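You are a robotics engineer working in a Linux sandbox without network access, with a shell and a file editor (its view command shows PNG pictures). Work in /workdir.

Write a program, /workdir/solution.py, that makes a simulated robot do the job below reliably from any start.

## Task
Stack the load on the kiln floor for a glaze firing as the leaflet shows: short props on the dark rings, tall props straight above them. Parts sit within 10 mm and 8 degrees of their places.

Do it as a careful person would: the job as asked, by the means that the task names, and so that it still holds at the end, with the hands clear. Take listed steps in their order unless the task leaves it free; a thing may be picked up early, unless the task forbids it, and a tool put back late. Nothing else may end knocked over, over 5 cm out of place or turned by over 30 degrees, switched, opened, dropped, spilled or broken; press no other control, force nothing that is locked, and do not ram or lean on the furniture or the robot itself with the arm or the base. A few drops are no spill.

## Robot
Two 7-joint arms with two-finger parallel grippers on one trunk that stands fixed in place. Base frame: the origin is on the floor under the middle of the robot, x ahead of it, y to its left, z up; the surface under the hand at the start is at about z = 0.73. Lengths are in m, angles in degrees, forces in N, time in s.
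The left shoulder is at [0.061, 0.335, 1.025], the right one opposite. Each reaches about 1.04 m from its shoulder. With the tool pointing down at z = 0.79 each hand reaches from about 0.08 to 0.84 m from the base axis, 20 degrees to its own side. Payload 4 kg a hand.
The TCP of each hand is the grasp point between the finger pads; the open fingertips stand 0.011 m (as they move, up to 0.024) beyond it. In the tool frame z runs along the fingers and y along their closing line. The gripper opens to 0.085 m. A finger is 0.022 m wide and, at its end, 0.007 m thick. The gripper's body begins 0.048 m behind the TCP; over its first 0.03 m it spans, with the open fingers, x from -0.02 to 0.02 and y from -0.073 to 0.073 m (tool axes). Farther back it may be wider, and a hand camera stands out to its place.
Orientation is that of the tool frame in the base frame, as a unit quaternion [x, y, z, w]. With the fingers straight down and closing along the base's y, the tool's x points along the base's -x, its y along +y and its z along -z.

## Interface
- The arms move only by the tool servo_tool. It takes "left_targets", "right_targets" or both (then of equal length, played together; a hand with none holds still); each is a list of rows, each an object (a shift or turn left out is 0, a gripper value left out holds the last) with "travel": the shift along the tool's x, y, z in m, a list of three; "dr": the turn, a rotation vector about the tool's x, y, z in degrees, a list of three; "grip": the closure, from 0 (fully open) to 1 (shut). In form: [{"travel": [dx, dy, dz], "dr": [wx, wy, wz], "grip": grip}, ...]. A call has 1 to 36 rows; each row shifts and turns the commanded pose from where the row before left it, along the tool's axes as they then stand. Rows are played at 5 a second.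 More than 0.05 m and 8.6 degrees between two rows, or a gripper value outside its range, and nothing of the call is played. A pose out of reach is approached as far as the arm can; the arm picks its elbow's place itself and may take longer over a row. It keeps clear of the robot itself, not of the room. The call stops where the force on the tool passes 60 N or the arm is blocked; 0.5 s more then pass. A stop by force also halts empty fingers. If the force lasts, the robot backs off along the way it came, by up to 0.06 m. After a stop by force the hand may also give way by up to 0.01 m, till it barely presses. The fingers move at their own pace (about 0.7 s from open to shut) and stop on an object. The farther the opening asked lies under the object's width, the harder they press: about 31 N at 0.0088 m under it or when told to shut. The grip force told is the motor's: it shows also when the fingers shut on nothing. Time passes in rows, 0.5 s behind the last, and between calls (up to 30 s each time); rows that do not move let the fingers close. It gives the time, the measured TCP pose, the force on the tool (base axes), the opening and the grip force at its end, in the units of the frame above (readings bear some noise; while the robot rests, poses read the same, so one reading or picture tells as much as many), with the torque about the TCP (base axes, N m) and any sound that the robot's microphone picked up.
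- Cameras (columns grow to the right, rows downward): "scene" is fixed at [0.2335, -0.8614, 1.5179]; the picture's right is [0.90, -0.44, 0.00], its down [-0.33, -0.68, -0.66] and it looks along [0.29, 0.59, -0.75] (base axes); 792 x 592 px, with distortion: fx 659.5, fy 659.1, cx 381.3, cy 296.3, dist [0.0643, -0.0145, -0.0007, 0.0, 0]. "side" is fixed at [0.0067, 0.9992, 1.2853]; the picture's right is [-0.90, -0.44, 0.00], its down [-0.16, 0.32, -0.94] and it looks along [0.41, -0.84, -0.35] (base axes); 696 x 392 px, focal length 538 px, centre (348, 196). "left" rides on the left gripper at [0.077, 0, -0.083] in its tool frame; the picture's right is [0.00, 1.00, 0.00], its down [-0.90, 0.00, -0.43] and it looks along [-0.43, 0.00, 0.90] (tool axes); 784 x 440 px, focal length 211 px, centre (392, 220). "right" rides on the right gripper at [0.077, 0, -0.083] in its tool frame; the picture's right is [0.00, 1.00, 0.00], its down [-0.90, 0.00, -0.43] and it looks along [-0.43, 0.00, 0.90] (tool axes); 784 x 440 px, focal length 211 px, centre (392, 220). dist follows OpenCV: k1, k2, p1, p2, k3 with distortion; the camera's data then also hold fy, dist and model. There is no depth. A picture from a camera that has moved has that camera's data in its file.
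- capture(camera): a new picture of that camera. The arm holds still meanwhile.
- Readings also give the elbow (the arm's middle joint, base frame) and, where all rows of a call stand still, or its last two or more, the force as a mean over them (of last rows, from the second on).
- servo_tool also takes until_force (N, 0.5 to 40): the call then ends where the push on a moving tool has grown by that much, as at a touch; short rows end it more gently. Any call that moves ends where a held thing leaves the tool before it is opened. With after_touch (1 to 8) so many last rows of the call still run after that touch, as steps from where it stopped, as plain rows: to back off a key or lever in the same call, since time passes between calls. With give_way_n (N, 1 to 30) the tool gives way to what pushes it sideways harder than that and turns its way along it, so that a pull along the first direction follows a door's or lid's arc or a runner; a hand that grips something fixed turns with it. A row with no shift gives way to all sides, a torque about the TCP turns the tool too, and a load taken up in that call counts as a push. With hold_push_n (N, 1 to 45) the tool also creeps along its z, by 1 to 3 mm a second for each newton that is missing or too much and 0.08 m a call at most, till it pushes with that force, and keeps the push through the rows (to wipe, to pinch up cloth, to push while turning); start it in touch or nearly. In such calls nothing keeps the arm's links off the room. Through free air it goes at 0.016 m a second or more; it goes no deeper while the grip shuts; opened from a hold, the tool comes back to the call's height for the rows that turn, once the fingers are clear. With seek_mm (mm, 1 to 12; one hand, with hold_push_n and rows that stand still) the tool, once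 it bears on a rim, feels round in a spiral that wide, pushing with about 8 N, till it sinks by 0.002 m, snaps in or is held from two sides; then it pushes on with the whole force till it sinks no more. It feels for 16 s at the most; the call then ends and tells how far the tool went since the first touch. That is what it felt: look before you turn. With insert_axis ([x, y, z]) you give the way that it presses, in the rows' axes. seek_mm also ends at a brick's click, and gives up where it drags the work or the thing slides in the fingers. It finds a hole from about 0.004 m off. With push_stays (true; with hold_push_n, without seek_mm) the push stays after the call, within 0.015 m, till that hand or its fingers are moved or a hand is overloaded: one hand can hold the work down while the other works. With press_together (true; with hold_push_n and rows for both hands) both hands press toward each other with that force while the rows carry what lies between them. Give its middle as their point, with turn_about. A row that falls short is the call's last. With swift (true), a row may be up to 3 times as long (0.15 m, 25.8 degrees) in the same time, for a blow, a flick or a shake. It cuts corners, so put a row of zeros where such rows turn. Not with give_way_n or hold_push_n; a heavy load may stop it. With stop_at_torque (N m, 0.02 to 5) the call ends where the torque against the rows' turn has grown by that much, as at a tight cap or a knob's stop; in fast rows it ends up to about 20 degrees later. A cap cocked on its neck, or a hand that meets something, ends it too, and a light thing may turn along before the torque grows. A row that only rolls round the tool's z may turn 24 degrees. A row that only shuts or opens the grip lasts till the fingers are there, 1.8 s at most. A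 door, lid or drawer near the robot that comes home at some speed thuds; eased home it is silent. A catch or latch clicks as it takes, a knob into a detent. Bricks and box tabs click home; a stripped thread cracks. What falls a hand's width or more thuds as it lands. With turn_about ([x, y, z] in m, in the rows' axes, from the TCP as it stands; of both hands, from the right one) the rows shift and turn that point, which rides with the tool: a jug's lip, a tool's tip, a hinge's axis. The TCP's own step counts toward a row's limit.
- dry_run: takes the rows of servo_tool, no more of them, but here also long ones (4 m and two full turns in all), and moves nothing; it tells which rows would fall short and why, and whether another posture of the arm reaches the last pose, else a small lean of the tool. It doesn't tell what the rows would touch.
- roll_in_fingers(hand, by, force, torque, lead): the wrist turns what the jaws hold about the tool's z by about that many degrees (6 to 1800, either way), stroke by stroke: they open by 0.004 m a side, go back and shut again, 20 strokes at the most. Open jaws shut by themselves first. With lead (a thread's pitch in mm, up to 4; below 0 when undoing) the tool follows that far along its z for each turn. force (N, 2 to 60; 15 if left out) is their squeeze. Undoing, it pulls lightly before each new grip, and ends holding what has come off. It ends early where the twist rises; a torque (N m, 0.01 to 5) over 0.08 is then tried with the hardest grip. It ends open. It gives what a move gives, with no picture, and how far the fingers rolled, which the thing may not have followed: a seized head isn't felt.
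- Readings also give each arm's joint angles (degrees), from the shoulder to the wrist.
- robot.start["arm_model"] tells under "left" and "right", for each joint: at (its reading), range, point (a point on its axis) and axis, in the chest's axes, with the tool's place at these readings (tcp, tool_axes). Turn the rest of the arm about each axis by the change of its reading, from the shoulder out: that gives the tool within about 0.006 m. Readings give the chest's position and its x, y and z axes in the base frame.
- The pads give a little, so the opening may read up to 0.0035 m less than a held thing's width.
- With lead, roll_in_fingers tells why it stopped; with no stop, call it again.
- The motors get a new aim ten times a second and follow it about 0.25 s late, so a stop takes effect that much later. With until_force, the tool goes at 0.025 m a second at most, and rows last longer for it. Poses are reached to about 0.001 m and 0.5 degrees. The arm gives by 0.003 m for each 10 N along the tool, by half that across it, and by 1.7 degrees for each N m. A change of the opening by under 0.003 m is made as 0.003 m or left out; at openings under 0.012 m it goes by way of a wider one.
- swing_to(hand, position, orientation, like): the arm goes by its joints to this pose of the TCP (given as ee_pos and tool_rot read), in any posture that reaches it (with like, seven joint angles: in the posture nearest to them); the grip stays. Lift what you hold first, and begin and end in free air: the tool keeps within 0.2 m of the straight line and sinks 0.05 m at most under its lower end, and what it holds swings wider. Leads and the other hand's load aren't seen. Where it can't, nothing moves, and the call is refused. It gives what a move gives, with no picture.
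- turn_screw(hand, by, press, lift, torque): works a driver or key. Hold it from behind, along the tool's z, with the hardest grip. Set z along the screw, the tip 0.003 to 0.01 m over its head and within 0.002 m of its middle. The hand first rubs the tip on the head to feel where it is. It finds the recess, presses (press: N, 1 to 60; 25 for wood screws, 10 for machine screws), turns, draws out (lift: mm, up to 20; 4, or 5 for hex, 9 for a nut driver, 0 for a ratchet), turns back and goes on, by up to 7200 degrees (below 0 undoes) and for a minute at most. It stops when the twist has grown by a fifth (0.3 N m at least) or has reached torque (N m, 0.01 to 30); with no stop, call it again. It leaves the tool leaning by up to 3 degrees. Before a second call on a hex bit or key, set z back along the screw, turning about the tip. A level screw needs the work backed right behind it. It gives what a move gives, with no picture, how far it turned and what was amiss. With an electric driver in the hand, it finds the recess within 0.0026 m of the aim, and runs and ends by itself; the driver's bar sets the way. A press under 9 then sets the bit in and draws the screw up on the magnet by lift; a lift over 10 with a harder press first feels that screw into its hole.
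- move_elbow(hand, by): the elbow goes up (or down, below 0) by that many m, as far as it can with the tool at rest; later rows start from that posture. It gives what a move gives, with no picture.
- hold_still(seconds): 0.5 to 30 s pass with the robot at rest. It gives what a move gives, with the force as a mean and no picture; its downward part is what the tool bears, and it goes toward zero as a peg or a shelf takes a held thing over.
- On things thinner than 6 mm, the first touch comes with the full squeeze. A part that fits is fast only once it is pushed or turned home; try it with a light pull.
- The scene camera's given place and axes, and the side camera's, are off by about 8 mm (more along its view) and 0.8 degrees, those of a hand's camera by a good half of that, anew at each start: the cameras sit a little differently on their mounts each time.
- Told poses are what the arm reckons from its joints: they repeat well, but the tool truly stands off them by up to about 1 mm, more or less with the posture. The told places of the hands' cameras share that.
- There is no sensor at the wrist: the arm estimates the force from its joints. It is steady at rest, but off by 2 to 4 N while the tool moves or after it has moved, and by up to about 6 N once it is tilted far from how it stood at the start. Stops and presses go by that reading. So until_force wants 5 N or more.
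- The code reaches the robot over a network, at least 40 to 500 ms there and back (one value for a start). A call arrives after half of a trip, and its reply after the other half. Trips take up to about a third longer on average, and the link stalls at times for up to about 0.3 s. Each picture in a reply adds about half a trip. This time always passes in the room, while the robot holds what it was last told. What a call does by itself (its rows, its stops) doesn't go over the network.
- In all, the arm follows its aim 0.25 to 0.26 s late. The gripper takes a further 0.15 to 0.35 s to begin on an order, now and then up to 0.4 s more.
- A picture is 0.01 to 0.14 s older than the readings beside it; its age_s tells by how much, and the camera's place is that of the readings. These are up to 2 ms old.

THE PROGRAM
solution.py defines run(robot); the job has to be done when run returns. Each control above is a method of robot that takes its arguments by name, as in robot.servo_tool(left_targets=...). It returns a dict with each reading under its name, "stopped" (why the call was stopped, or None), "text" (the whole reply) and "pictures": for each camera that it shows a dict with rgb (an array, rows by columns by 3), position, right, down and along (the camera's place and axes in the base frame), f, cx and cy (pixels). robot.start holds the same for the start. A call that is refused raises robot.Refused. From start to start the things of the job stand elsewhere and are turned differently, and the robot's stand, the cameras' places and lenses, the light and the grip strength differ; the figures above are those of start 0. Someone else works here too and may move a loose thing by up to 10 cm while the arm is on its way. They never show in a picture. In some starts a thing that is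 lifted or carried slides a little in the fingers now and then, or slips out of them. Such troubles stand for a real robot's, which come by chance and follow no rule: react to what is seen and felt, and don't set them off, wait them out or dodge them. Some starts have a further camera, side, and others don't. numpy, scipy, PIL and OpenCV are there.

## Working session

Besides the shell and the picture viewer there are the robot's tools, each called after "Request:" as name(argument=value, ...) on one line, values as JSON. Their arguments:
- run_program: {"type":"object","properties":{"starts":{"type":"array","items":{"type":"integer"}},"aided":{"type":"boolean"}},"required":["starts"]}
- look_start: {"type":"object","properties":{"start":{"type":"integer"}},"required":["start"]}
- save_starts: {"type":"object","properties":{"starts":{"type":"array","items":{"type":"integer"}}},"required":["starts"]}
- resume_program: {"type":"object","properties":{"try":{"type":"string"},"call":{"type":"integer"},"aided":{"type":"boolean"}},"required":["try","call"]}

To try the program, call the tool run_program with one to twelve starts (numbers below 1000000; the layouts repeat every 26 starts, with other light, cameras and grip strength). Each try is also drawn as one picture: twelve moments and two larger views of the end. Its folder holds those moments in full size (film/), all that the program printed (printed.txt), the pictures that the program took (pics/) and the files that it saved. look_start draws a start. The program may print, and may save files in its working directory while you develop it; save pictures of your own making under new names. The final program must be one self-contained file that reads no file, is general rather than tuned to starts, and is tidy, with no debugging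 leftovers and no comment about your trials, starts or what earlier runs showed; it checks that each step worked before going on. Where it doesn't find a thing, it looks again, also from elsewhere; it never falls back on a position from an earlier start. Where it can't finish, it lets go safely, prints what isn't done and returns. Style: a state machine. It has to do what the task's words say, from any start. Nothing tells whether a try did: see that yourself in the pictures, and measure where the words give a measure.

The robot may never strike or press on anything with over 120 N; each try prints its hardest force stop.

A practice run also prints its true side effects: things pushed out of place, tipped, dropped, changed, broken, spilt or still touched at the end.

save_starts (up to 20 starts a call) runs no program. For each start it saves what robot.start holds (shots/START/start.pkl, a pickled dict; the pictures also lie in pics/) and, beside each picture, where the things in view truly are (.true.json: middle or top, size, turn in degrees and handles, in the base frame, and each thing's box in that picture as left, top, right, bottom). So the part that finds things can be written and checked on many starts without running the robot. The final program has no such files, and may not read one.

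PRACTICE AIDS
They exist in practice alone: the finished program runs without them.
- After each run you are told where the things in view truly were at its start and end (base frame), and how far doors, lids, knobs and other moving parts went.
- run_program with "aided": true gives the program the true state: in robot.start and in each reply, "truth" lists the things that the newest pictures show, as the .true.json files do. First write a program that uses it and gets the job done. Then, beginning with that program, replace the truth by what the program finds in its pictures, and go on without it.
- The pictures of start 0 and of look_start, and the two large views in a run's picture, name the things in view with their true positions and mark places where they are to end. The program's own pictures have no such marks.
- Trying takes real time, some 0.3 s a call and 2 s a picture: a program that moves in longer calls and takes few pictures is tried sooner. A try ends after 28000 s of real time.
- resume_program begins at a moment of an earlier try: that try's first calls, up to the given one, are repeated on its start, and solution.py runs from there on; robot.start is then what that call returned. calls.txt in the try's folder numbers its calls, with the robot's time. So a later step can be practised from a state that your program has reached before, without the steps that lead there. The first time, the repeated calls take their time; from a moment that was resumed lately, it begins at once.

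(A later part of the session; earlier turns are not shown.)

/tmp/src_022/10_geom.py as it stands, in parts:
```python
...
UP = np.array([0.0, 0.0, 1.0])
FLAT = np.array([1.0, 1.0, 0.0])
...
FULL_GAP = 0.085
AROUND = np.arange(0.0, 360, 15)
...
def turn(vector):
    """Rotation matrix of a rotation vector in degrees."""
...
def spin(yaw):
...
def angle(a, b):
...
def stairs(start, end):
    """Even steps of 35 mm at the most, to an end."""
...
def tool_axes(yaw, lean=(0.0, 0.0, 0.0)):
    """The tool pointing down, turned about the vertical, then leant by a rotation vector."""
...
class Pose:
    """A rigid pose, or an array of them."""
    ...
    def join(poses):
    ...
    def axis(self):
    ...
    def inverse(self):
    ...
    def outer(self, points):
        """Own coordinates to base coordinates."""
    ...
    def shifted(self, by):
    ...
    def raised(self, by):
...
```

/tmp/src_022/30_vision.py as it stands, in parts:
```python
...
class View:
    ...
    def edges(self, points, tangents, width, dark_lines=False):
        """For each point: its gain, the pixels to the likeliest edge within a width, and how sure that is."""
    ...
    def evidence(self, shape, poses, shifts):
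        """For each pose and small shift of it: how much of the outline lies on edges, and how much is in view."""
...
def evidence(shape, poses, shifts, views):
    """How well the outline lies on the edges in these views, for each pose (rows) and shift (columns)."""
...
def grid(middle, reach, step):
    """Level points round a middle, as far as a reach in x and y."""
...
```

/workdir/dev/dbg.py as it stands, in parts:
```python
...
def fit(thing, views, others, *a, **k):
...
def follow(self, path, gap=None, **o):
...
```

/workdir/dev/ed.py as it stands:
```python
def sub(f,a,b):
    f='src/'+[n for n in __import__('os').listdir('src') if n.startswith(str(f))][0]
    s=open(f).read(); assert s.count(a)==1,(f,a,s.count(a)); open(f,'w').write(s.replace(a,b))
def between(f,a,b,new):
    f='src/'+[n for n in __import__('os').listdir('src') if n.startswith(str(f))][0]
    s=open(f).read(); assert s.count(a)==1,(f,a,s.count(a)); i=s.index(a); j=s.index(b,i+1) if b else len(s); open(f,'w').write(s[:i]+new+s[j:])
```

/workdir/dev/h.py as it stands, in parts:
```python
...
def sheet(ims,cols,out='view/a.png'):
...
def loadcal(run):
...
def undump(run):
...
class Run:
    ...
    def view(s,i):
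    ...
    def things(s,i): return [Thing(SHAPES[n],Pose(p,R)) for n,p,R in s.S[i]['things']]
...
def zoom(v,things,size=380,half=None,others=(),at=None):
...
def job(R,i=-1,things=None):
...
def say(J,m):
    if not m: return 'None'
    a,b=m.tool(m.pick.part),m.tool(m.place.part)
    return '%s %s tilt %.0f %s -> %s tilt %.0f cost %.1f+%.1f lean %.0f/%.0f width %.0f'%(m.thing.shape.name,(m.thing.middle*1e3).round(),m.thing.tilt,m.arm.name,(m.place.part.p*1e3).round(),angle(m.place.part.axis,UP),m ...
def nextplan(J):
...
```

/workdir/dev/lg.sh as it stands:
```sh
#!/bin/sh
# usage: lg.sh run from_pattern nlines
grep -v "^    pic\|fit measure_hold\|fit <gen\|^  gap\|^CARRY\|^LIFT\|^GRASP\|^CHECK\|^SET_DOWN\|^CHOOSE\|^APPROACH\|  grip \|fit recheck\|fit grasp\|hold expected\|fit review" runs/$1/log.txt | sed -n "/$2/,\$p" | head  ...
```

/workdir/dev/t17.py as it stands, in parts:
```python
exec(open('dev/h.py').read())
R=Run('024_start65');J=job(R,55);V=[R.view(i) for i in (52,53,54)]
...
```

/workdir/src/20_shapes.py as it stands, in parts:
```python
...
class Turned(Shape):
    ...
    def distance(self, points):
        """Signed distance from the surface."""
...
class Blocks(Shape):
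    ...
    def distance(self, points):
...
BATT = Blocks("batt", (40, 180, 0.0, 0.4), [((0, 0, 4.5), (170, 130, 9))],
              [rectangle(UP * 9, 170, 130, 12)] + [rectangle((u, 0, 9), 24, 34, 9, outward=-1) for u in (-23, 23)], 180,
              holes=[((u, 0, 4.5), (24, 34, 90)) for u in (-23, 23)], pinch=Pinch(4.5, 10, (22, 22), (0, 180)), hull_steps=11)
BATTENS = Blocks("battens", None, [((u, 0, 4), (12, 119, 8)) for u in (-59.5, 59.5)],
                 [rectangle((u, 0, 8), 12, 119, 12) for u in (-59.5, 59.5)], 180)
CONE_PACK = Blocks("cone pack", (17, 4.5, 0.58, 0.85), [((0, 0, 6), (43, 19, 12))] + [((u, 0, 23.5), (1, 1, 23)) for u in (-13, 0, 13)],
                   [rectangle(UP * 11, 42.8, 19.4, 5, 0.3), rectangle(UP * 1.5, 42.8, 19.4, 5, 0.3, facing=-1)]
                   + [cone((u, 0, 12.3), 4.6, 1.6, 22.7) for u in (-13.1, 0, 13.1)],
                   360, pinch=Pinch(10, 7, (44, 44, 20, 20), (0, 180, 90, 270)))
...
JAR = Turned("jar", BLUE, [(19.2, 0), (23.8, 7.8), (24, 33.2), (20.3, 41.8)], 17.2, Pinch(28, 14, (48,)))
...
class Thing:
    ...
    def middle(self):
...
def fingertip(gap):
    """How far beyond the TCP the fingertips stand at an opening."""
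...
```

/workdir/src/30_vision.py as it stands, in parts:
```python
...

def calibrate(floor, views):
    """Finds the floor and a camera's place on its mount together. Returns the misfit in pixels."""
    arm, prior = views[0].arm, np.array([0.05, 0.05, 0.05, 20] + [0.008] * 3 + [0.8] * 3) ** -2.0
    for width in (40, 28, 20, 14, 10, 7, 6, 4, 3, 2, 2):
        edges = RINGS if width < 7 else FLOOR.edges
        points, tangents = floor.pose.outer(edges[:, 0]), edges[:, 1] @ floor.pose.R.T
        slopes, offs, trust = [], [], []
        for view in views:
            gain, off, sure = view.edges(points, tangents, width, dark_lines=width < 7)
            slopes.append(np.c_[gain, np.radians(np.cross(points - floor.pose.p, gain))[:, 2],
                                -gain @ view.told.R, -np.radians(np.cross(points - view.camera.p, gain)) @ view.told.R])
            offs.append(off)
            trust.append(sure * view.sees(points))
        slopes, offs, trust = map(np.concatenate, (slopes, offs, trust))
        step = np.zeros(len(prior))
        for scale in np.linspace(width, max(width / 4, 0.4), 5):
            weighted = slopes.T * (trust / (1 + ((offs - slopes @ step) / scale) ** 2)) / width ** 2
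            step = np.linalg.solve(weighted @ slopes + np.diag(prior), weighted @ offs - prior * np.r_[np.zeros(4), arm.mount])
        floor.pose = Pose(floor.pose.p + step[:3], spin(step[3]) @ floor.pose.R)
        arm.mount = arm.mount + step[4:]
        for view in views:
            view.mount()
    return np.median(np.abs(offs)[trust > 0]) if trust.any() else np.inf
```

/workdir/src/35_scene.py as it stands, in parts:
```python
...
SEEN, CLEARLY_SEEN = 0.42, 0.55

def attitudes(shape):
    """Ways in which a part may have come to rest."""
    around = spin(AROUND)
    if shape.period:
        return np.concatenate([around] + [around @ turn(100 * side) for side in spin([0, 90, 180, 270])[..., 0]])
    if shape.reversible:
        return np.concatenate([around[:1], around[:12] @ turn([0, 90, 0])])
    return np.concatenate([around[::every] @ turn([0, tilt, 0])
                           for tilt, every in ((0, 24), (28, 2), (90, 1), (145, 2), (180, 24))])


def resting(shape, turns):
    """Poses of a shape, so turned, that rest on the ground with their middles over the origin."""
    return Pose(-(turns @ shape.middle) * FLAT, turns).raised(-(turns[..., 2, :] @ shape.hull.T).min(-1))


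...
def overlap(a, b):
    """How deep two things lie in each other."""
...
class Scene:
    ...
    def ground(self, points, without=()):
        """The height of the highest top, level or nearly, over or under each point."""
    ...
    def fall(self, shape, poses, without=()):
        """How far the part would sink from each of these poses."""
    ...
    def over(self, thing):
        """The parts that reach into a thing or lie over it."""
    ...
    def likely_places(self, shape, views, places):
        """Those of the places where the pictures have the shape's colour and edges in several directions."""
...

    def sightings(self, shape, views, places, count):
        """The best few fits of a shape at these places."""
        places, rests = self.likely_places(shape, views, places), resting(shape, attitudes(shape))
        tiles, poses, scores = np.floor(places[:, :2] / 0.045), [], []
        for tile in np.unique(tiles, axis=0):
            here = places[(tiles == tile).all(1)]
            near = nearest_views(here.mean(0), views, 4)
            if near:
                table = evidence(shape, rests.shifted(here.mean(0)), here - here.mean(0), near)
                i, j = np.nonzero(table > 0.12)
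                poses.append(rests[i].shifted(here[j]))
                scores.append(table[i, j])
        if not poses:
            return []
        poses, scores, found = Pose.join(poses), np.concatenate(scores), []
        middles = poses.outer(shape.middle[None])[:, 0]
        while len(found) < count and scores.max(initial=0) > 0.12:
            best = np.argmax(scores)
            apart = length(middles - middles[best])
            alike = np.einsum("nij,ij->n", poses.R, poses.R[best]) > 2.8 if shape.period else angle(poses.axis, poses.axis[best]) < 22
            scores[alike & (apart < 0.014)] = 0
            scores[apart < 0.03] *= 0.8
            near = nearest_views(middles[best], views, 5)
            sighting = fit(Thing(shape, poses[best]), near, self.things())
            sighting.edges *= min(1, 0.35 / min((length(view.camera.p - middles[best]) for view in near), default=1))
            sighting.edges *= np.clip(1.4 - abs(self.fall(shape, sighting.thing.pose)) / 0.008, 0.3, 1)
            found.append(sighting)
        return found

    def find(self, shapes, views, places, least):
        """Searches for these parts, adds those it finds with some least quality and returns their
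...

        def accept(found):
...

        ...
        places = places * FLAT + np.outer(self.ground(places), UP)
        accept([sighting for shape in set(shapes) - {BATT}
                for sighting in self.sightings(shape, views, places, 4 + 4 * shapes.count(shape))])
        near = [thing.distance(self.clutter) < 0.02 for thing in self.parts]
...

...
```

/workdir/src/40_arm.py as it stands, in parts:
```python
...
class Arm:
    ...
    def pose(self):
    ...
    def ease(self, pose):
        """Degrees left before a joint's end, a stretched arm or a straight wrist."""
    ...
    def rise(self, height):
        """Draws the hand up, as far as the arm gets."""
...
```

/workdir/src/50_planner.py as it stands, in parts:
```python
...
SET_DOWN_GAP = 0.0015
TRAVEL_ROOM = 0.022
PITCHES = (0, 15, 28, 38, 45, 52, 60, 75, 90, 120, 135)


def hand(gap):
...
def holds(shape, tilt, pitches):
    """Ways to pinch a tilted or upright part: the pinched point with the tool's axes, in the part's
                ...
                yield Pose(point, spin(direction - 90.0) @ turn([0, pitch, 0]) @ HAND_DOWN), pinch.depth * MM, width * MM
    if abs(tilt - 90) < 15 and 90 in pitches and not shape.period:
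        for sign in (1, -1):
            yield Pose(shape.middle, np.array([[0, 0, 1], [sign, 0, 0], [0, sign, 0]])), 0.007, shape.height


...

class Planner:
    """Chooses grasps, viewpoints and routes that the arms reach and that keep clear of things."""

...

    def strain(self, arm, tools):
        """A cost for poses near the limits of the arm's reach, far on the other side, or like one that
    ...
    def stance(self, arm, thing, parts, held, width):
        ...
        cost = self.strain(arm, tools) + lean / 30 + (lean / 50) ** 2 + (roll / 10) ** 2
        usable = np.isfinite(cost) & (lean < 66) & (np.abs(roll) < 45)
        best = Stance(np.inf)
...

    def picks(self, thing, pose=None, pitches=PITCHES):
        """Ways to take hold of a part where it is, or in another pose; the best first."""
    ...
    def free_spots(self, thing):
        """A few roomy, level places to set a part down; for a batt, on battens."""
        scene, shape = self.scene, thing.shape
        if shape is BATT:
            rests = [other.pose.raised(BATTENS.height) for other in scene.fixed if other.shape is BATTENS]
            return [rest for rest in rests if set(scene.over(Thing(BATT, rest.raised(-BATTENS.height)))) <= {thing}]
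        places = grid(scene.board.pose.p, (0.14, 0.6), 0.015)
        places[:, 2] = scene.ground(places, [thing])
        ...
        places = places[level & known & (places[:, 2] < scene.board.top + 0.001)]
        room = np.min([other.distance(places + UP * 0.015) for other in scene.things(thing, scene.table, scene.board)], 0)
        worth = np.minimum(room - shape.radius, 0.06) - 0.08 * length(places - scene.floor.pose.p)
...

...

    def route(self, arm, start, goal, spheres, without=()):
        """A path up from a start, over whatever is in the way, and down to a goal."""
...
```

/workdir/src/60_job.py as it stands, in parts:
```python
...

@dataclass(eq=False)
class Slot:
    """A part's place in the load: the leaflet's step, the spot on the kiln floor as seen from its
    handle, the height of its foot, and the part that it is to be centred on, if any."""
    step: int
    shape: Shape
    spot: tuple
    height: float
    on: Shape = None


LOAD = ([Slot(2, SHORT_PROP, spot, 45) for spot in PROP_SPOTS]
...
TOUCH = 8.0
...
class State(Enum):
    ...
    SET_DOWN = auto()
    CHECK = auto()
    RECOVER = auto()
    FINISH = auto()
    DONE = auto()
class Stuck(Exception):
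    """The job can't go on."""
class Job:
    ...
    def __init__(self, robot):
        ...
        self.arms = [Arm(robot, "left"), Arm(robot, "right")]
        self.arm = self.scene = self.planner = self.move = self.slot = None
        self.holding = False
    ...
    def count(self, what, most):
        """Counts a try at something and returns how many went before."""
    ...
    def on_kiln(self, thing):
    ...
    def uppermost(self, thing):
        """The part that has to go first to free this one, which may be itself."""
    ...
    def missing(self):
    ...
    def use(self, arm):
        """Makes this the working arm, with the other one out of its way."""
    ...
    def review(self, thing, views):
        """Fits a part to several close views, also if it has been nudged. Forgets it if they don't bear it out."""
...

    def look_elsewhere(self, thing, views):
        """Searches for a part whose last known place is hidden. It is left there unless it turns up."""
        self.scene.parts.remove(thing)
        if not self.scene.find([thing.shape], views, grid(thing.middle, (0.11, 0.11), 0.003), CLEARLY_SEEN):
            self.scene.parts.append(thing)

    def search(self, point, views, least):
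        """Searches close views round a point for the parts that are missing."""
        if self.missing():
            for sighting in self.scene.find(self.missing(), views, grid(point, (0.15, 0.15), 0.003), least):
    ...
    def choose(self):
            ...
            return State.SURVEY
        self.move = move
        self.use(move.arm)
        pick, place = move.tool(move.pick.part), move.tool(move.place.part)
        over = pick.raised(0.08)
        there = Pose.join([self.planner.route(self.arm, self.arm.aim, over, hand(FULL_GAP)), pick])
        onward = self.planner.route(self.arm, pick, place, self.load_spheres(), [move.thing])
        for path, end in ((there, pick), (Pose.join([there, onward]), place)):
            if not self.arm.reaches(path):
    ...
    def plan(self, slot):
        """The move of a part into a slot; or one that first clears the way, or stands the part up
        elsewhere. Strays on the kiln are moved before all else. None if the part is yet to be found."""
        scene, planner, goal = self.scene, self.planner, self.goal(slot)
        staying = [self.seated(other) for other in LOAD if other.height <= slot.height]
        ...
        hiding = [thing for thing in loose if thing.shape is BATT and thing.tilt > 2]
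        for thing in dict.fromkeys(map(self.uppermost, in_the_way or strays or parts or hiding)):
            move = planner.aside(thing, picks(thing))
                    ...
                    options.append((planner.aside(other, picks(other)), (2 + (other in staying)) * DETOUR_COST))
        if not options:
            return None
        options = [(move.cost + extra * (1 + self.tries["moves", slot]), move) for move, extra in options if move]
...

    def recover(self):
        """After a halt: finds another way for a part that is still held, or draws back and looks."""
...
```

View /workdir/view/a.png

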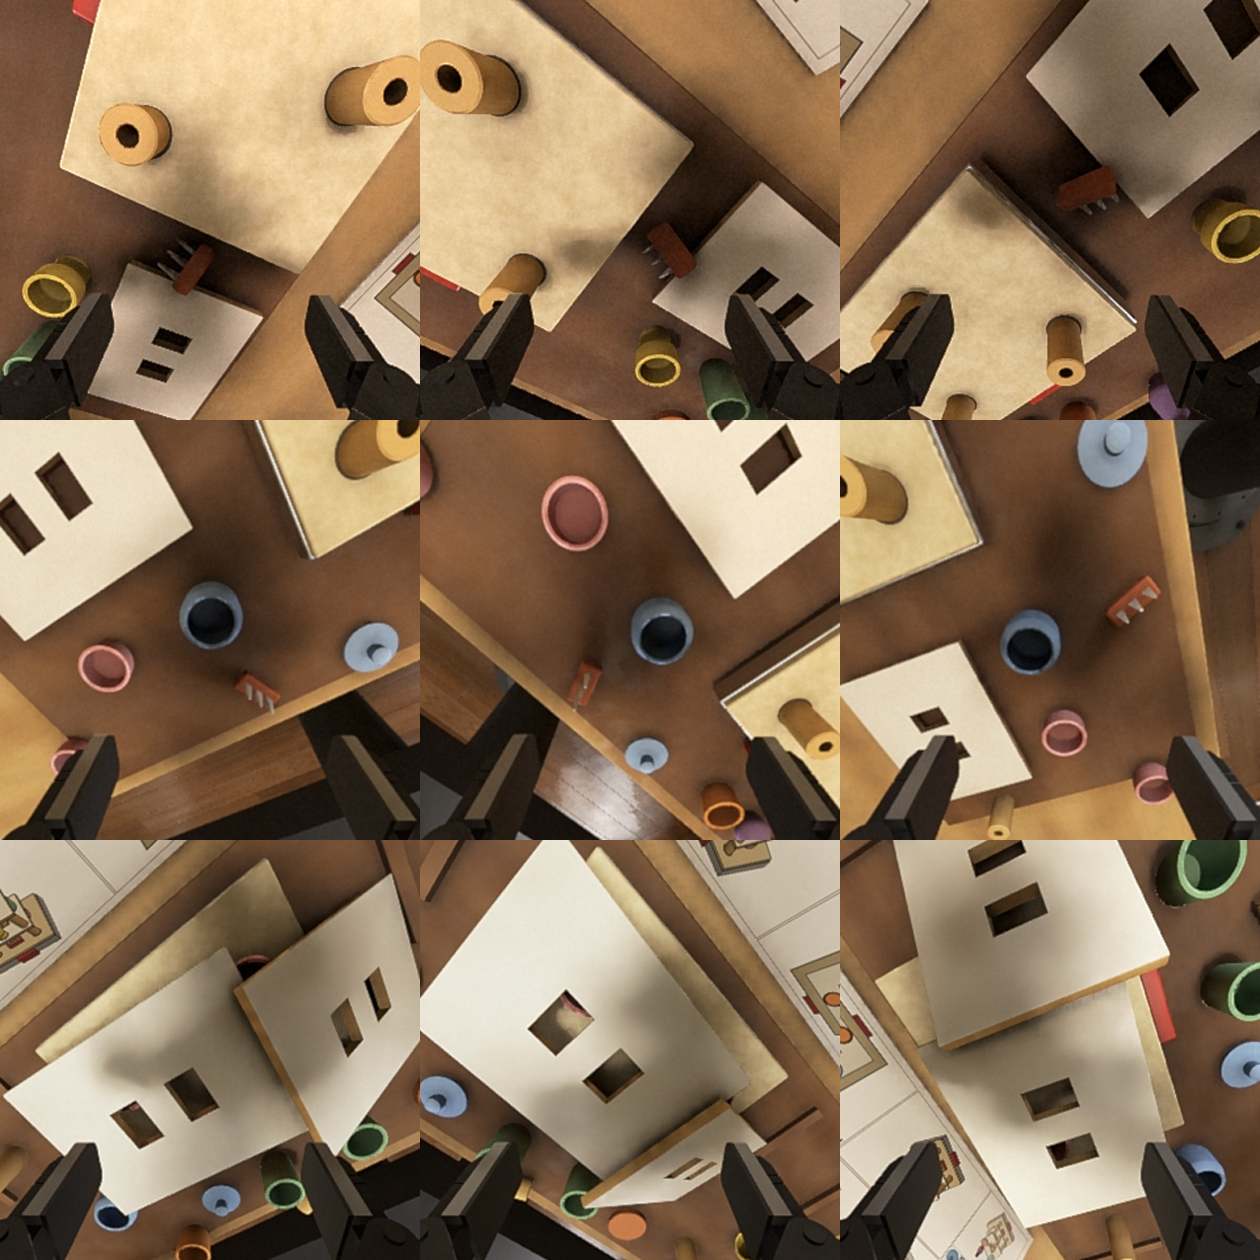

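```bash
cd /workdir; python3 - <<'E'
exec(open('dev/ed.py').read())
sub(35,'return np.concatenate([around] + [around @ turn(100 * side) for side in spin([0, 90, 180, 270])[..., 0]])','return np.concatenate([around] + [around @ turn(100 * side) for side in around[::2, :, 0]])')
sub(50,'usable = np.isfinite(cost) & (lean < 66) & (np.abs(roll) < 45)','usable = np.isfinite(cost) & (lean < 66)')
E
cat > dev/t18.py <<'E'
exec(open('dev/h.py').read())
R=Run('025_start69');J=job(R,68);V=[R.view(i) for i in (65,66,67)]
t=time.process_time();f=J.scene.find([CONE_PACK],V,grid(np.array([.437,-.06,.76]),(.15,.15),.003),SEEN);print([(s.quality,s.thing.middle,s.thing.tilt) for s in f],[(round(h.quality,2),h.thing.middle.round(3),round(h.thing.tilt)) for h in J.scene.hunches],time.process_time()-t)
pl=grid(np.array([.431,-.1,.739]),(.012,.012),.003);print(len(J.scene.likely_places(CONE_PACK,V,pl)),len(pl))
if f:
    J.review(f[0].thing,V);print(f[0].thing.middle,f[0].thing.tilt);print(nextplan(J))
R=Run('025_start65');J=job(R,-1);print([(t.shape.name,t.middle.round(3),round(t.tilt)) for t in J.scene.parts if t.shape is BATT]);print([q for q in R.S[-1]['truth'] if 'batt' in q['name']]);print(nextplan(J))
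E
python3 dev/t18.py; dev/lg.sh 025_start65 "TEST DROP batt" 60 150
```

```text
[] [] 0.7902267970000001
64 81
[('batt', array([0.472, 0.081, 0.831]), 0), ('batt', array([ 0.441, -0.065,  0.793]), 36)]
[{'name': 'vented kiln batt', 'centre': [0.473, 0.082, 0.83], 'size': [0.17, 0.13, 0.009], 'yaw': -94.0, 'tilt': 0, 'foot_top_z': [0.826, 0.835]}, {'name': 'vented kiln batt', 'centre': [0.442, -0.064, 0.793], 'size': [0.17, 0.13, 0.009], 'yaw': -94.0, 'tilt': 37, 'foot_top_z': [0.739, 0.848]}]
no way to get the batt into its place
  TEST DROP batt [488.0,-88.3,949.2]
  !! Halted test drop
RECOVER t=751 call 347
INSPECT t=755 call 349
  missing ['tall prop', 'tumbler']
INSPECT t=771 call 355
  missing ['tumbler']
INSPECT t=787 call 361
INSPECT t=801 call 367
INSPECT t=801 call 367
INSPECT t=817 call 373
  plan tall prop [425.8,122.1,866.1] tilt 0 right  [423.2,114.8,836.6] cost 0.6+0.6 lean 0/0 open 24/24 ease 47/48
INSPECT t=844 call 388
  plan egg cup [426.4,57.8,856.0] tilt 0 right VIA [369.5,-221.9,740.6] cost 0.4+1.6 lean 0/0 open 24/24 ease 50/12
  TEST DROP egg cup [410.2,-24.1,940.2]
  !! Halted test drop
RECOVER t=865 call 400
INSPECT t=869 call 402
  missing ['egg cup']
INSPECT t=884 call 408
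  missing ['egg cup']
SURVEY t=884 call 408
INSPECT t=943 call 433
INSPECT t=968 call 440
  plan tumbler [496.2,31.5,860.0] tilt 0 right VIA [324.5,-26.9,740.6] cost 0.7+1.1 lean 0/0 open 24/24 ease 50/21
INSPECT t=977 call 444
INSPECT t=993 call 450
  plan tall prop [523.7,58.3,866.1] tilt 0 right  [422.9,-17.2,836.6] cost 14.7+0.9 lean 15/15 open 24/24 ease 16/46
    call 463 servo_tool stopped: stopped in row 3 (right hand): the force on the tool changed by as much as was asked; the commanded pose now lies on 
  short by [0.7,-0.6,9.0] 0.2 [40.0, 34.0, -17.0, 92.0, 28.0, 61.0, 66.0] ["right joints allow a turn about the tool's z of: [320.0, -130.0]", "stoppe
  !! Halted stopped in row 3 (right hand): the force on the tool changed by as much as was asked; the commanded pose now lies on the row's line, as fa
RECOVER t=1025 call 463
INSPECT t=1039 call 471
INSPECT t=1057 call 477
INSPECT t=1057 call 477
INSPECT t=1071 call 483
  plan tumbler [501.4,58.4,860.0] tilt 0 right VIA [324.5,-26.9,740.6] cost 0.4+0.8 lean 0/0 open 24/24 ease 47/21
INSPECT t=1102 call 498
INSPECT t=1102 call 498
INSPECT t=1117 call 504
  plan tall prop [424.8,137.8,866.1] tilt 0 left VIA [489.5,303.1,740.6] cost 0.9+1.2 lean 0/0 open 24/24 ease 38/25
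INSPECT t=1155 call 520
INSPECT t=1155 call 520
INSPECT t=1173 call 526
  plan tumbler [504.5,132.3,860.0] tilt 0 left VIA [309.5,63.1,740.6] cost 0.4+1.1 lean 0/0 open 24/24 ease 45/17
INSPECT t=1202 call 541
INSPECT t=1202 call 541
INSPECT t=1229 call 548
  !! Stuck no way to get the batt into its place
FINISH t=1229 call 548
END short prop [0.7,0.8,0.0] 0.0
END short prop [1.6,-0.6,0.0] 0.0
END short prop [1.2,-0.5,0.0] 0.0
END cone pack [1.3,-0.2,0.0] 0.0
END salt dish [-1.0,0.9,0.0] 0.0
END salt dish [0.4,0.0,0.0] 0.0
```

```bash
cd /workdir; cat > dev/t19.py <<'E'
exec(open('dev/h.py').read())
R=Run('025_start65');J=job(R,-1);sc=J.scene;P=J.planner
B=[t for t in sc.parts if t.shape is BATT]
print([(t.shape.name,t.middle.round(3)) for t in sc.fixed])
print([(t.shape.name,t.middle.round(3),round(t.tilt)) for t in sc.parts])
for b in B:
    print('over',[t.shape.name for t in sc.over(b)],'upper',J.uppermost(b).middle.round(3),'spots',[s.p for s in P.free_spots(b)],[(round(m.pick.cost,1),m.arm.name) for m in P.picks(b)][:5])
R=Run('025_start69');J=job(R,68);V=[R.view(i) for i in (65,66,67)]
best=[]
for sp in range(0,360,15):
  for yaw in range(0,360,15):
    best.append(spin(yaw)@turn(117*spin(sp)[:,0]))
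T=np.array(best);c=np.array([.431,-.1,.754]);poses=Pose(c-T@CONE_PACK.middle,T);sh=grid(np.zeros(3),(.004,.004),.002);e=evidence(CONE_PACK,poses,sh,V)
for k in np.argsort(-e.ravel())[:3]:
    i,j=np.unravel_index(k,e.shape);s=fit(Thing(CONE_PACK,poses[i].shifted(sh[j])),V,J.scene.things());print(round(e[i,j],2),s.edges,s.colour,s.shown,s.thing.middle,s.thing.tilt,J.scene.fall(CONE_PACK,s.thing.pose))
sheet([zoom(v,[s.thing]) for v in V],3)
print([(round(s.edges,2),round(s.colour,2),s.thing.middle.round(3),round(s.thing.tilt)) for s in J.scene.sightings(CONE_PACK,V,(lambda p:p*FLAT+np.outer(J.scene.ground(p),UP))(grid(np.array([.437,-.06,.76]),(.15,.15),.003)),8)])
E
python3 dev/t19.py
```

```text
[('table', array([0.47 , 0.049, 0.73 ])), ('kiln floor', array([0.47 , 0.049, 0.762])), ('board', array([0.42 , 0.048, 0.735])), ('leaflet', array([0.686, 0.085, 0.861])), ('battens', array([0.504, 0.303, 0.743])), ('battens', array([ 0.504, -0.206,  0.743]))]
[('batt', array([0.472, 0.081, 0.831]), 0), ('jar', array([0.379, 0.239, 0.76 ]), 0), ('cup', array([0.267, 0.212, 0.756]), 0), ('lid', array([0.304, 0.144, 0.753]), 0), ('disc', array([ 0.299, -0.121,  0.744]), 0), ('tumbler', array([0.309, 0.063, 0.764]), 0), ('vase', array([ 0.265, -0.27 ,  0.771]), 0), ('tall prop', array([0.489, 0.302, 0.77 ]), 0), ('tall prop', array([ 0.325, -0.208,  0.77 ]), 0), ('batt', array([ 0.441, -0.065,  0.793]), 36), ('tall prop', array([0.256, 0.038, 0.753]), 91), ('tumbler', array([ 0.324, -0.027,  0.764]), 0), ('egg cup', array([ 0.394, -0.267,  0.759]), 82), ('salt dish', array([ 0.498, -0.01 ,  0.797]), 0), ('short prop', array([0.517, 0.047, 0.805]), 0), ('salt dish', array([0.499, 0.108, 0.797]), 0), ('cone pack', array([0.428, 0.048, 0.802]), 0), ('short prop', array([0.424, 0.114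, 0.805]), 0), ('short prop', array([ 0.422, -0.019,  0.805]), 0)]
over [] upper [0.472 0.081 0.831] spots [] [(np.float64(2.1), 'right'), (np.float64(2.1), 'left'), (np.float64(2.1), 'right'), (np.float64(2.4), 'right'), (np.float64(2.4), 'right')]
over ['short prop'] upper [ 0.422 -0.019  0.805] spots [array([ 0.50396515, -0.20610207,  0.74707389])] [(np.float64(16.7), 'right'), (np.float64(17.0), 'right'), (np.float64(17.1), 'right'), (np.float64(17.7), 'left'), (np.float64(17.7), 'left')]
0.32 0.7242643014220576 1.0 2.025500043505299 [ 0.4290324  -0.10026917  0.75346245] 116.59482014313623 -0.0007396700252489952
0.3 0.7060381645997346 1.0 1.9654198392753548 [ 0.42902652 -0.09983048  0.75416174] 115.1938073374326 -0.00030947365790479076
0.27 0.7248653030085295 1.0 2.025710055848522 [ 0.42903177 -0.10027176  0.75345663] 116.58816381821977 -0.0007453019937140315
[(np.float64(0.22), np.float32(0.85), array([ 0.453, -0.11 ,  0.764]), 100), (np.float64(0.13), np.float32(0.01), array([ 0.442, -0.188,  0.758]), 102), (np.float64(0.15), np.float32(0.85), array([ 0.449, -0.116,  0.757]), 105), (np.float64(0.13), np.float32(0.0), array([ 0.442, -0.189,  0.76 ]), 104), (np.float64(0.14), np.float32(0.71), array([ 0.422, -0.115,  0.758]), 95), (np.float64(0.11), np.float32(0.01), array([ 0.442, -0.184,  0.756]), 110), (np.float64(0.16), np.float32(1.0), array([ 0.428, -0.101,  0.751]), 107), (np.float64(0.11), np.float32(0.0), array([ 0.463, -0.115,  0.749]), 108)]
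```

View /workdir/view/a.png

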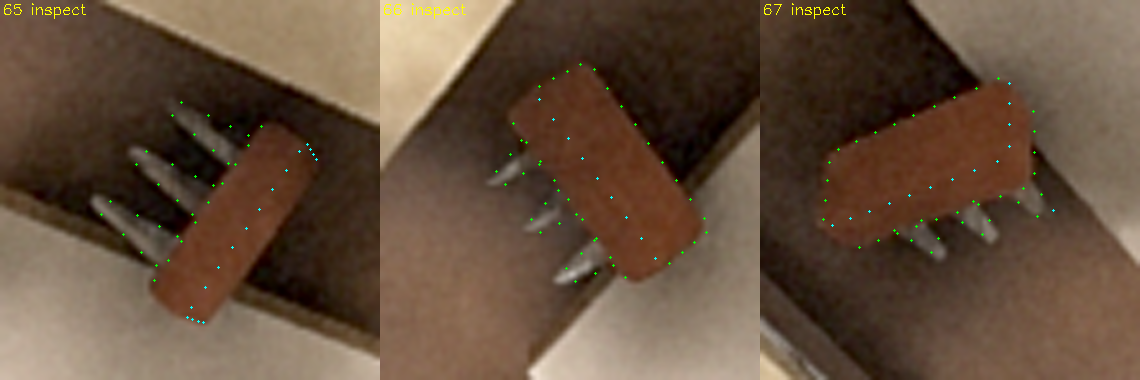

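```bash
cd /workdir; python3 - <<'E'
exec(open('dev/ed.py').read())
sub(30,'''def calibrate(floor, views):''','''def jiggled(thing, views):
    """The thing, turned and shifted a little where that puts its outline on more edges."""
    steps = np.array(list(itertools.product((0, -1, 1), repeat=3)))
    turns, shifts = turn(14.0 * steps) @ thing.pose.R, 0.003 * steps
    poses = Pose(thing.middle - turns @ thing.shape.middle, turns)
    i, j = np.unravel_index(np.argmax(evidence(thing.shape, poses, shifts, views)), (len(turns), len(shifts)))
    return Thing(thing.shape, poses[i].shifted(shifts[j]))


def calibrate(floor, views):''')
sub(35,'''            sighting = fit(Thing(shape, poses[best]), near, self.things())
''','''            sighting = fit(Thing(shape, poses[best]), near, self.things())
            if sighting.edges < CLEARLY_SEEN and sighting.colour > 0.6:
                other = fit(jiggled(jiggled(sighting.thing, near), near), near, self.things())
                sighting = other if other.quality > sighting.quality + 0.15 else sighting
''')
between(60,'    def look_elsewhere(self, thing, views):','    def search(self, point','''    def look_elsewhere(self, thing, views):
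        """Searches for a part whose last known place is hidden. It is left there unless it turns up
        or another part has taken its room."""
        self.scene.parts.remove(thing)
        found = self.scene.find([thing.shape], views, grid(thing.middle, (0.11, 0.11), 0.003), CLEARLY_SEEN)
        if not found and all(overlap(thing, other) < 0.003 for other in self.scene.parts):
            self.scene.parts.append(thing)

''')
sub(50,'''        if shape is BATT:
            rests = [other.pose.raised(BATTENS.height) for other in scene.fixed if other.shape is BATTENS]
            return''','''        rests = [other.pose.raised(BATTENS.height) for other in scene.fixed if other.shape is BATTENS]
        if shape is BATT:
            return''')
sub(50,'''        room = np.min([other.distance(places + UP * 0.015) for other in scene.things(thing, scene.table, scene.board)], 0)''','''        others = scene.things(thing, scene.table, scene.board) + [Thing(BATT, rest) for rest in rests]
        room = np.min([other.distance(places + UP * 0.015) for other in others], 0)''')
E
cat >> dev/t18.py <<'E'
sc=J.scene;b=[t for t in sc.parts if t.shape is BATT][1];print([(t.shape.name,round(overlap(t,b)*1e3,1)) for t in sc.parts if t is not b and overlap(t,b)>0])
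E
python3 dev/t18.py | cut -c1-400;  python3 dev/t4.py 2>&1 | cut -c1-170
```

```text
[(np.float64(0.7271186695462052), array([ 0.42898546, -0.10031211,  0.75335704]), np.float64(116.50397087223863))] [] 0.9449653250000001
64 81
[ 0.42898625 -0.10030243  0.75335704] 116.50397087223863
no way to get the cone pack into its place
[('batt', array([0.472, 0.081, 0.831]), 0), ('batt', array([ 0.441, -0.065,  0.793]), 36)]
[{'name': 'vented kiln batt', 'centre': [0.473, 0.082, 0.83], 'size': [0.17, 0.13, 0.009], 'yaw': -94.0, 'tilt': 0, 'foot_top_z': [0.826, 0.835]}, {'name': 'vented kiln batt', 'centre': [0.442, -0.064, 0.793], 'size': [0.17, 0.13, 0.009], 'yaw': -94.0, 'tilt': 37, 'foot_top_z': [0.739, 0.848]}]
no way to get the batt into its place
[('batt', np.float64(0.9)), ('short prop', np.float64(6.8))]
008_start1 True clutter 1346 t 2 17 missing [] minq cone pack:0.51/0.65 short prop:0.55/0.80 short prop:0.55/0.76
    salt dish [0.33, 0.483, 0.752] err [-3.6  0.   1.3] tilt 174/0 yaw 0 q 0.67/0.92
    cone pack [0.215, 0.341, 0.756] err [-1.1 -2.7  1.4] tilt 0/0 yaw 4 q 0.51/0.65
008_start3 True clutter 885 t 2 17 missing [] minq tall prop:0.59/0.97 cone pack:0.61/0.81 short prop:0.62/0.92
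012_start2 True clutter 929 t 2 16 missing [] minq cone pack:0.54/0.86 vase:0.61/0.97 cup:0.63/0.93
012_start4 True clutter 1433 t 2 16 missing [] minq cone pack:0.56/0.75 lid:0.70/1.00 batt:0.72/0.90
012_start6 True clutter 1142 t 2 15 missing [] minq cone pack:0.59/0.85 cup:0.62/0.95 tall prop:0.64/0.88
012_start8 True clutter 1073 t 2 18 missing [] minq cone pack:0.58/0.88 vase:0.69/0.96 batt:0.74/0.81
012_start9 True clutter 1135 t 2 17 missing [] minq cone pack:0.57/0.92 tall prop:0.58/0.96 vase:0.64/0.99
012_start11 True clutter 831 t 2 17 missing [] minq cone pack:0.61/0.72 tall prop:0.62/0.93 tall prop:0.66/0.96
012_start13 True clutter 1083 t 2 19 missing [] minq cone pack:0.47/0.85 tall prop:0.56/1.00 tall prop:0.60/0.96
012_start15 True clutter 986 t 2 17 missing ['cone pack'] minq short prop:0.64/0.85 tall prop:0.70/0.97 tall prop:0.72/0.96
012_start16 True clutter 969 t 2 18 missing [] minq cone pack:0.58/0.78 vase:0.66/0.95 short prop:0.70/0.92
012_start20 True clutter 1122 t 2 16 missing [] minq cone pack:0.67/0.87 vase:0.67/0.97 cup:0.75/0.92
```

```bash
cd /workdir; python3 - <<'E'
exec(open('dev/ed.py').read())
sub(50,'''    if abs(tilt - 90) < 15 and 90 in pitches and not shape.period:
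        for sign in (1, -1):
            yield Pose(shape.middle, np.array([[0, 0, 1], [sign, 0, 0], [0, sign, 0]])), 0.007, shape.height''','''    if abs(tilt - 90) < 30 and 90 in pitches and shape is not BATT:
        for sign, direction in itertools.product((1, -1), pinch.directions or (0,)):
            yield Pose(shape.middle, spin(direction) @ [[0, 0, 1], [sign, 0, 0], [0, sign, 0]]), 0.007, shape.height''')
E
python3 dev/t18.py | cut -c1-200 | head -4; cat > dev/t20.py <<'E'
exec(open('dev/h.py').read())
for run in sys.argv[1:]:
    T,V,fl=loadcal(run);S=[v for v in V if v.tag in('sur','first','cal')];sc=undump(run);sc.parts=[t for t in sc.parts if t.shape is BATT]
    p=grid(sc.board.pose.p+[.04,0,0],(.26,.62),.003);p=p[cKDTree(sc.clutter).query(p*FLAT+UP*(sc.table.top+.012),distance_upper_bound=.015)[0]>.015];p=p*FLAT+np.outer(sc.ground(p),UP)
    print([t['centre'] for t in T if t['name']=='cone pack'])
    for s in sc.sightings(CONE_PACK,S,p,12): print('  ',round(s.edges,2),round(float(s.colour),2),s.thing.middle.round(3),round(s.thing.tilt))
E
python3 dev/t20.py 012_start15 012_start13
```

```text
[(np.float64(0.7271186695462052), array([ 0.42898546, -0.10031211,  0.75335704]), np.float64(116.50397087223863))] [] 0.956962193
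64 81
[ 0.42898625 -0.10030243  0.75335704] 116.50397087223863
no way to get the cone pack into its place
[[0.401, 0.22, 0.756]]
   0.16 0.09 [ 0.817 -0.545  0.75 ] 116
   0.23 0.25 [0.378 0.412 0.758] 87
   0.12 0.33 [0.413 0.233 0.748] 101
   0.33 0.33 [0.418 0.2   0.757] 94
   0.31 0.04 [ 0.391 -0.134  0.758] 105
   0.32 0.17 [0.38  0.407 0.761] 95
   0.24 0.01 [ 0.819 -0.547  0.748] 101
   0.27 0.05 [ 0.391 -0.108  0.757] 105
   0.24 0.29 [0.414 0.235 0.753] 114
   0.09 0.3 [ 0.426 -0.114  0.739] 110
   0.23 0.38 [ 0.783 -0.541  0.751] 97
   0.32 0.59 [ 0.772 -0.501  0.743] 92
[[0.269, -0.007, 0.756]]
   0.07 0.03 [ 0.714 -0.541  0.755] 119
   0.11 0.44 [ 0.476 -0.309  0.758] 106
   0.17 0.77 [ 0.334 -0.122  0.766] 105
   0.23 0.2 [ 0.284 -0.135  0.757] 110
   0.22 0.44 [ 0.681 -0.502  0.757] 89
   0.47 0.85 [ 0.267 -0.009  0.758] 1
   0.29 0.19 [ 0.566 -0.297  0.766] 100
   0.17 0.25 [ 0.28 -0.11  0.75] 111
   0.22 0.65 [ 0.313 -0.094  0.757] 109
   0.28 0.27 [0.338 0.407 0.762] 106
   0.21 0.1 [ 0.711 -0.539  0.748] 95
   0.06 0.44 [ 0.473 -0.306  0.756] 117
```

```bash
cd /workdir; python3 - <<'E'
exec(open('dev/ed.py').read())
between(35,'def attitudes(shape):','def resting(','''def attitudes(shape):
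    """Ways in which a part may have come to rest, in groups that are searched for one by one."""
    around = spin(AROUND)
    if shape.period:
        return [around, np.concatenate([around @ turn(100 * side) for side in around[::3, :, 0]])]
    if shape.reversible:
        return [np.concatenate([around[:1], around[:12] @ turn([0, 90, 0])])]
    return [np.concatenate([around[::every] @ turn([0, tilt, 0])
                            for tilt, every in ((0, 24), (28, 2), (90, 1), (145, 2), (180, 24))])]


''')
sub(35,'''    def sightings(self, shape, views, places, count):
        """The best few fits of a shape at these places."""
        places, rests = self.likely_places(shape, views, places), resting(shape, attitudes(shape))''','''    def sightings(self, shape, turns, views, places, count):
        """The best few fits of a shape, turned in these ways, at these places."""
        places, rests = self.likely_places(shape, views, places), resting(shape, turns)''')
sub(35,'''        accept([sighting for shape in set(shapes) - {BATT}
                for sighting in self.sightings(shape, views, places,''','''        accept([sighting for shape in set(shapes) - {BATT} for turns in attitudes(shape)
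                for sighting in self.sightings(shape, turns, views, places,''')
E
cat > dev/t18.py <<'E'
exec(open('dev/h.py').read())
R=Run('025_start69');J=job(R,68);V=[R.view(i) for i in (65,66,67)]
f=J.scene.find([CONE_PACK],V,grid(np.array([.437,-.06,.76]),(.15,.15),.003),SEEN);print([(s.quality,s.thing.middle,s.thing.tilt) for s in f])
c=f[0].thing;print(c.pose.R.round(2));P=J.planner;pk=P.picks(c);print([(round(m.pick.cost,1),m.width) for m in pk])
for tool,depth,width in holds(CONE_PACK,c.tilt,(90,)):
    held=tool.shifted(tool.axis*(.3*depth-fingertip(width))).inverse();t=c.pose@held.inverse()
    print(width,round(angle(t.axis,-UP)),[a.ease(t).round() for a in J.arms],[(o.shape.name,round(float(J.scene.room(t,hand(width+.01),[o]))*1e3,1)) for o in J.scene.things() if J.scene.room(t,hand(width+.01),[o])<.004])
E
python3 dev/t18.py;python3 dev/t17.py | head -3 | cut -c1-150; python3 dev/t4.py 2>&1 | cut -c1-170
```

```text
[]
[(np.float64(0.7782465707868126), array([0.32696629, 0.02085642, 0.75744697]), np.float64(108.57526778506266))] 0.44167945399999997
[0.32696634 0.02085343 0.75742487] 108.6016967385477
cone pack [327.  21. 757.] tilt 109 right -> [295. 302. 741.] tilt 0 cost 8.3+8.8 lean 49/60 width 20 2s
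008_start1 True clutter 1346 t 2 17 missing [] minq cone pack:0.51/0.65 short prop:0.55/0.80 short prop:0.55/0.76
    salt dish [0.33, 0.483, 0.752] err [-3.6  0.   1.3] tilt 174/0 yaw 0 q 0.67/0.92
    cone pack [0.215, 0.341, 0.756] err [-1.1 -2.7  1.4] tilt 0/0 yaw 4 q 0.51/0.65
008_start3 True clutter 885 t 2 15 missing [] minq tall prop:0.59/0.97 cone pack:0.61/0.81 short prop:0.62/0.92
012_start2 True clutter 929 t 2 16 missing [] minq cone pack:0.54/0.86 vase:0.61/0.97 cup:0.63/0.93
012_start4 True clutter 1433 t 2 16 missing [] minq cone pack:0.56/0.75 lid:0.70/1.00 batt:0.72/0.90
012_start6 True clutter 1142 t 2 15 missing [] minq cone pack:0.59/0.85 cup:0.62/0.95 tall prop:0.64/0.88
012_start8 True clutter 1073 t 2 17 missing [] minq cone pack:0.58/0.88 vase:0.69/0.96 batt:0.74/0.81
012_start9 True clutter 1135 t 2 18 missing [] minq cone pack:0.57/0.92 tall prop:0.58/0.96 vase:0.64/0.99
012_start11 True clutter 831 t 2 16 missing [] minq cone pack:0.61/0.72 tall prop:0.62/0.93 tall prop:0.66/0.96
012_start13 True clutter 1083 t 2 17 missing [] minq cone pack:0.47/0.85 tall prop:0.56/1.00 tall prop:0.60/0.96
012_start15 True clutter 986 t 2 17 missing [] minq cone pack:0.56/0.84 short prop:0.64/0.85 tall prop:0.70/0.97
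012_start16 True clutter 969 t 2 17 missing [] minq cone pack:0.58/0.78 vase:0.66/0.95 short prop:0.70/0.92
012_start20 True clutter 1122 t 2 15 missing [] minq cone pack:0.67/0.87 vase:0.67/0.97 cup:0.75/0.92Traceback (most recent call last):
  File "/workdir/dev/t18.py", line 4, in <module>
    c=f[0].thing;print(c.pose.R.round(2));P=J.planner;pk=P.picks(c);print([(round(m.pick.cost,1),m.width) for m in pk])
      ~^^^
IndexError: list index out of range
```

```bash
cd /workdir; sed -i 's/for side in around\[::3, :, 0\]/for side in around[::2, :, 0]/' src/35_scene.py; python3 dev/t18.py
```

```text
[(np.float64(0.7271186695462052), array([ 0.42898546, -0.10031211,  0.75335704]), np.float64(116.50397087223863))]
[[-0.21 -0.39 -0.89]
 [-0.86  0.5  -0.02]
 [ 0.46  0.77 -0.45]]
[]
0.044 40 [np.float64(-55.0), np.float64(42.0)] [('kiln floor', -60.3), ('board', -27.7), ('short prop', -23.6)]
0.044 140 [np.float64(-56.0), np.float64(-30.0)] [('table', -106.9), ('board', -31.8), ('battens', -5.7), ('batt', -32.1)]
0.02 117 [np.float64(-2.0), np.float64(-42.0)] [('table', -94.8), ('kiln floor', -30.0), ('board', -30.5)]
0.02 63 [np.float64(-16.0), np.float64(15.0)] [('table', 0.4), ('board', -28.3), ('battens', -4.4), ('batt', -32.5), ('tumbler', -6.7)]
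0.044 140 [np.float64(-56.0), np.float64(-30.0)] [('table', -106.9), ('board', -31.8), ('battens', -5.7), ('batt', -32.1)]
0.044 40 [np.float64(-55.0), np.float64(42.0)] [('kiln floor', -60.3), ('board', -27.7), ('short prop', -23.6)]
0.02 63 [np.float64(-16.0), np.float64(15.0)] [('table', 0.4), ('board', -28.3), ('battens', -4.4), ('batt', -32.5), ('tumbler', -21.4), ('egg cup', 3.3), ('tumbler', -12.9)]
0.02 117 [np.float64(-2.0), np.float64(-42.0)] [('table', -94.8), ('kiln floor', -30.0), ('board', -30.2)]
0.035 117 [np.float64(-2.0), np.float64(-42.0)] [('table', -85.6), ('kiln floor', -48.2), ('board', -34.5)]
0.035 63 [np.float64(-16.0), np.float64(15.0)] [('table', -12.1), ('board', -30.9), ('battens', -14.8), ('batt', -30.3), ('tumbler', -6.7), ('egg cup', -14.0)]
0.035 140 [np.float64(-56.0), np.float64(-30.0)] [('table', -107.1), ('board', -30.4), ('battens', -4.2), ('batt', -24.0)]
0.035 40 [np.float64(-55.0), np.float64(1.0)] [('kiln floor', -8.7), ('board', -18.1), ('short prop', -17.7)]
0.035 117 [np.float64(-2.0), np.float64(-42.0)] [('table', -85.6), ('kiln floor', -22.1), ('board', -32.1)]
0.035 63 [np.float64(-16.0), np.float64(15.0)] [('board', -30.9), ('battens', -2.5), ('batt', -30.3), ('tumbler', -6.7), ('egg cup', -14.0)]
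0.035 140 [np.float64(-56.0), np.float64(-30.0)] [('table', -107.1), ('board', -30.4), ('battens', -4.2), ('batt', -24.0)]
0.035 40 [np.float64(-55.0), np.float64(42.0)] [('kiln floor', -8.7), ('board', -18.1), ('short prop', -15.8)]
```

```bash
cd /workdir; cp -r src /tmp/src_026pre; python3 - <<'E'
exec(open('dev/ed.py').read())
sub(50,'''class Planner:
''','''@dataclass
class Push:
    """A way to slide a part along with shut fingers: the tool's first pose behind it, and its shift."""
    cost: float
    arm: Arm
    start: Pose
    shift: np.ndarray


class Planner:
''')
sub(50,'''    def route(self, arm, start, goal, spheres, without=()):''','''    def pushes(self, thing):
        """Ways to slide a part that can't be gripped where it is toward more room, away from the table's edge."""
        scene, others, hull = self.scene, self.scene.things(thing), thing.pose.outer(thing.shape.hull)
        leans = np.vstack([np.zeros(3)] + [lean * spin(AROUND[::3])[..., 0] for lean in (25, 50)])
        axes = (turn(leans)[:, None] @ tool_axes(AROUND[::2])).reshape(-1, 3, 3)
        for way in spin(AROUND)[..., 0]:
            steps = np.outer([0.25, 0.5, 0.75, 1], PUSH_LENGTH * way)
            end, passed = thing.middle + steps[-1], thing.pose.shifted(steps + 0.003 * UP)
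            if end[0] < scene.board.middle[0] - 0.13 or max(overlap(Thing(thing.shape, pose), other) for pose in passed for other in others) > 0.003:
                continue
            behind = thing.middle + way * (((hull - thing.middle) @ way).min() - 0.016)
            starts = Pose(behind - axes[..., 2] * fingertip(0), axes)
            down = starts.raised(np.linspace(0, PUSH_RISE, 6)[:, None])
            onward = starts.shifted(np.vstack([steps, steps[-1] + np.outer(stairs(0, PUSH_RISE), UP)])[:, None])
            room = np.minimum(scene.room(down, hand(0), scene.things()).min(0), scene.room(onward, hand(0), others).min(0))
            free = min(other.distance(end[None])[0] for other in others if other not in (scene.table, scene.board))
            for arm in self.arms:
                cost = self.strain(arm, starts) + angle(starts.axis, -UP) / 30 + 30 * np.exp(-room / 0.0035) - 100 * min(free, 0.06)
                cost[(room < 0.002) | (arm.ease(onward).min(0) < 0)] = np.inf
                if np.isfinite(cost.min()):
                    yield Push(cost.min(), arm, starts[np.argmin(cost)], steps[-1])

    def route(self, arm, start, goal, spheres, without=()):''')
sub(50,'''TRAVEL_ROOM = 0.022
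''','''TRAVEL_ROOM = 0.022
PUSH_LENGTH, PUSH_RISE = 0.06, 0.15
''')
sub(60,'''    CHECK = auto()
''','''    CHECK = auto()
    SLIDE_FREE = auto()
''')
sub(60,'self.arm = self.scene = self.planner = self.move = self.slot = None','self.arm = self.scene = self.planner = self.move = self.push = self.slot = None')
sub(60,'''        self.move = move
        self.use(move.arm)
''','''        self.use(move.arm)
        if isinstance(move, Push):
            self.move, self.push = None, move
            return State.SLIDE_FREE
        self.move = move
''')
sub(60,'''        """The move of a part into a slot; or one that first clears the way, or stands the part up
        elsewhere. Strays on the kiln are moved before all else. None if the part is yet to be found."""''','''        """The move of a part into a slot; or one that first clears the way, or stands the part up
        elsewhere; or else a push. Strays on the kiln are moved before all else. None if the part is
        yet to be found."""''')
sub(60,'''        for thing in dict.fromkeys(map(self.uppermost, in_the_way or strays or parts or hiding)):''','''        next_up = dict.fromkeys(map(self.uppermost, in_the_way or strays or parts or hiding))
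        for thing in next_up:''')
sub(60,'''        if not options:
            raise Stuck("no way''','''        options = options or [(push.cost, push) for thing in next_up if not self.on_kiln(thing) for push in planner.pushes(thing)]
        if not options:
            raise Stuck("no way''')
sub(60,'''    def recover(self):''','''    def slide_free(self):
        """Pushes a part gently out of a tight spot, then looks where it has got to."""
        arm, start = self.arm, self.push.start
        self.count("sliding a part free", 5)
        arm.follow(self.planner.route(arm, arm.aim, start.raised(PUSH_RISE), hand(FULL_GAP)), 0)
        arm.follow(Pose.join([start, start.shifted(self.push.shift)]), until_force=TOUCH)
        self.doubts.append(arm.pose.p)
        arm.rise(PUSH_RISE)
        return State.INSPECT

    def recover(self):''')
s=open('dev/h.py').read()
s=s.replace("    if not m: return 'None'\n","    if not m: return 'None'\n    if isinstance(m,Push): return 'push %s %s by %s lean %.0f axis %s cost %.1f'%(m.arm.name,(m.start.p*1e3).round(),(m.shift*1e3).round(),angle(m.start.axis,-UP),m.start.axis.round(2),m.cost)\n")
open('dev/h.py','w').write(s)
E
cat > dev/t18.py <<'E'
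exec(open('dev/h.py').read())
R=Run('025_start69');J=job(R,68);V=[R.view(i) for i in (65,66,67)]
f=J.scene.find([CONE_PACK],V,grid(np.array([.437,-.06,.76]),(.15,.15),.003),SEEN);print(nextplan(J))
R=Run('024_start71');J=job(R,-1);V=[R.view(i) for i in (-3,-2,-1)]
f=J.scene.find([JAR],V,grid(np.array([.7,.12,.76]),(.05,.05),.003),SEEN) if JAR in J.missing() else 0;print([(t.middle,t.tilt) for t in J.scene.parts if t.shape is JAR]);print(nextplan(J))
E
python3 dev/t18.py
```

```text
push left [ 469. -100.  778.] by [-60.   0.   0.] lean 0 axis [ 0.  0. -1.] cost -0.6 7s
[(array([0.7083096 , 0.12195808, 0.75937939]), np.float64(97.72769327374287))]
no way to get the jar into its place
```

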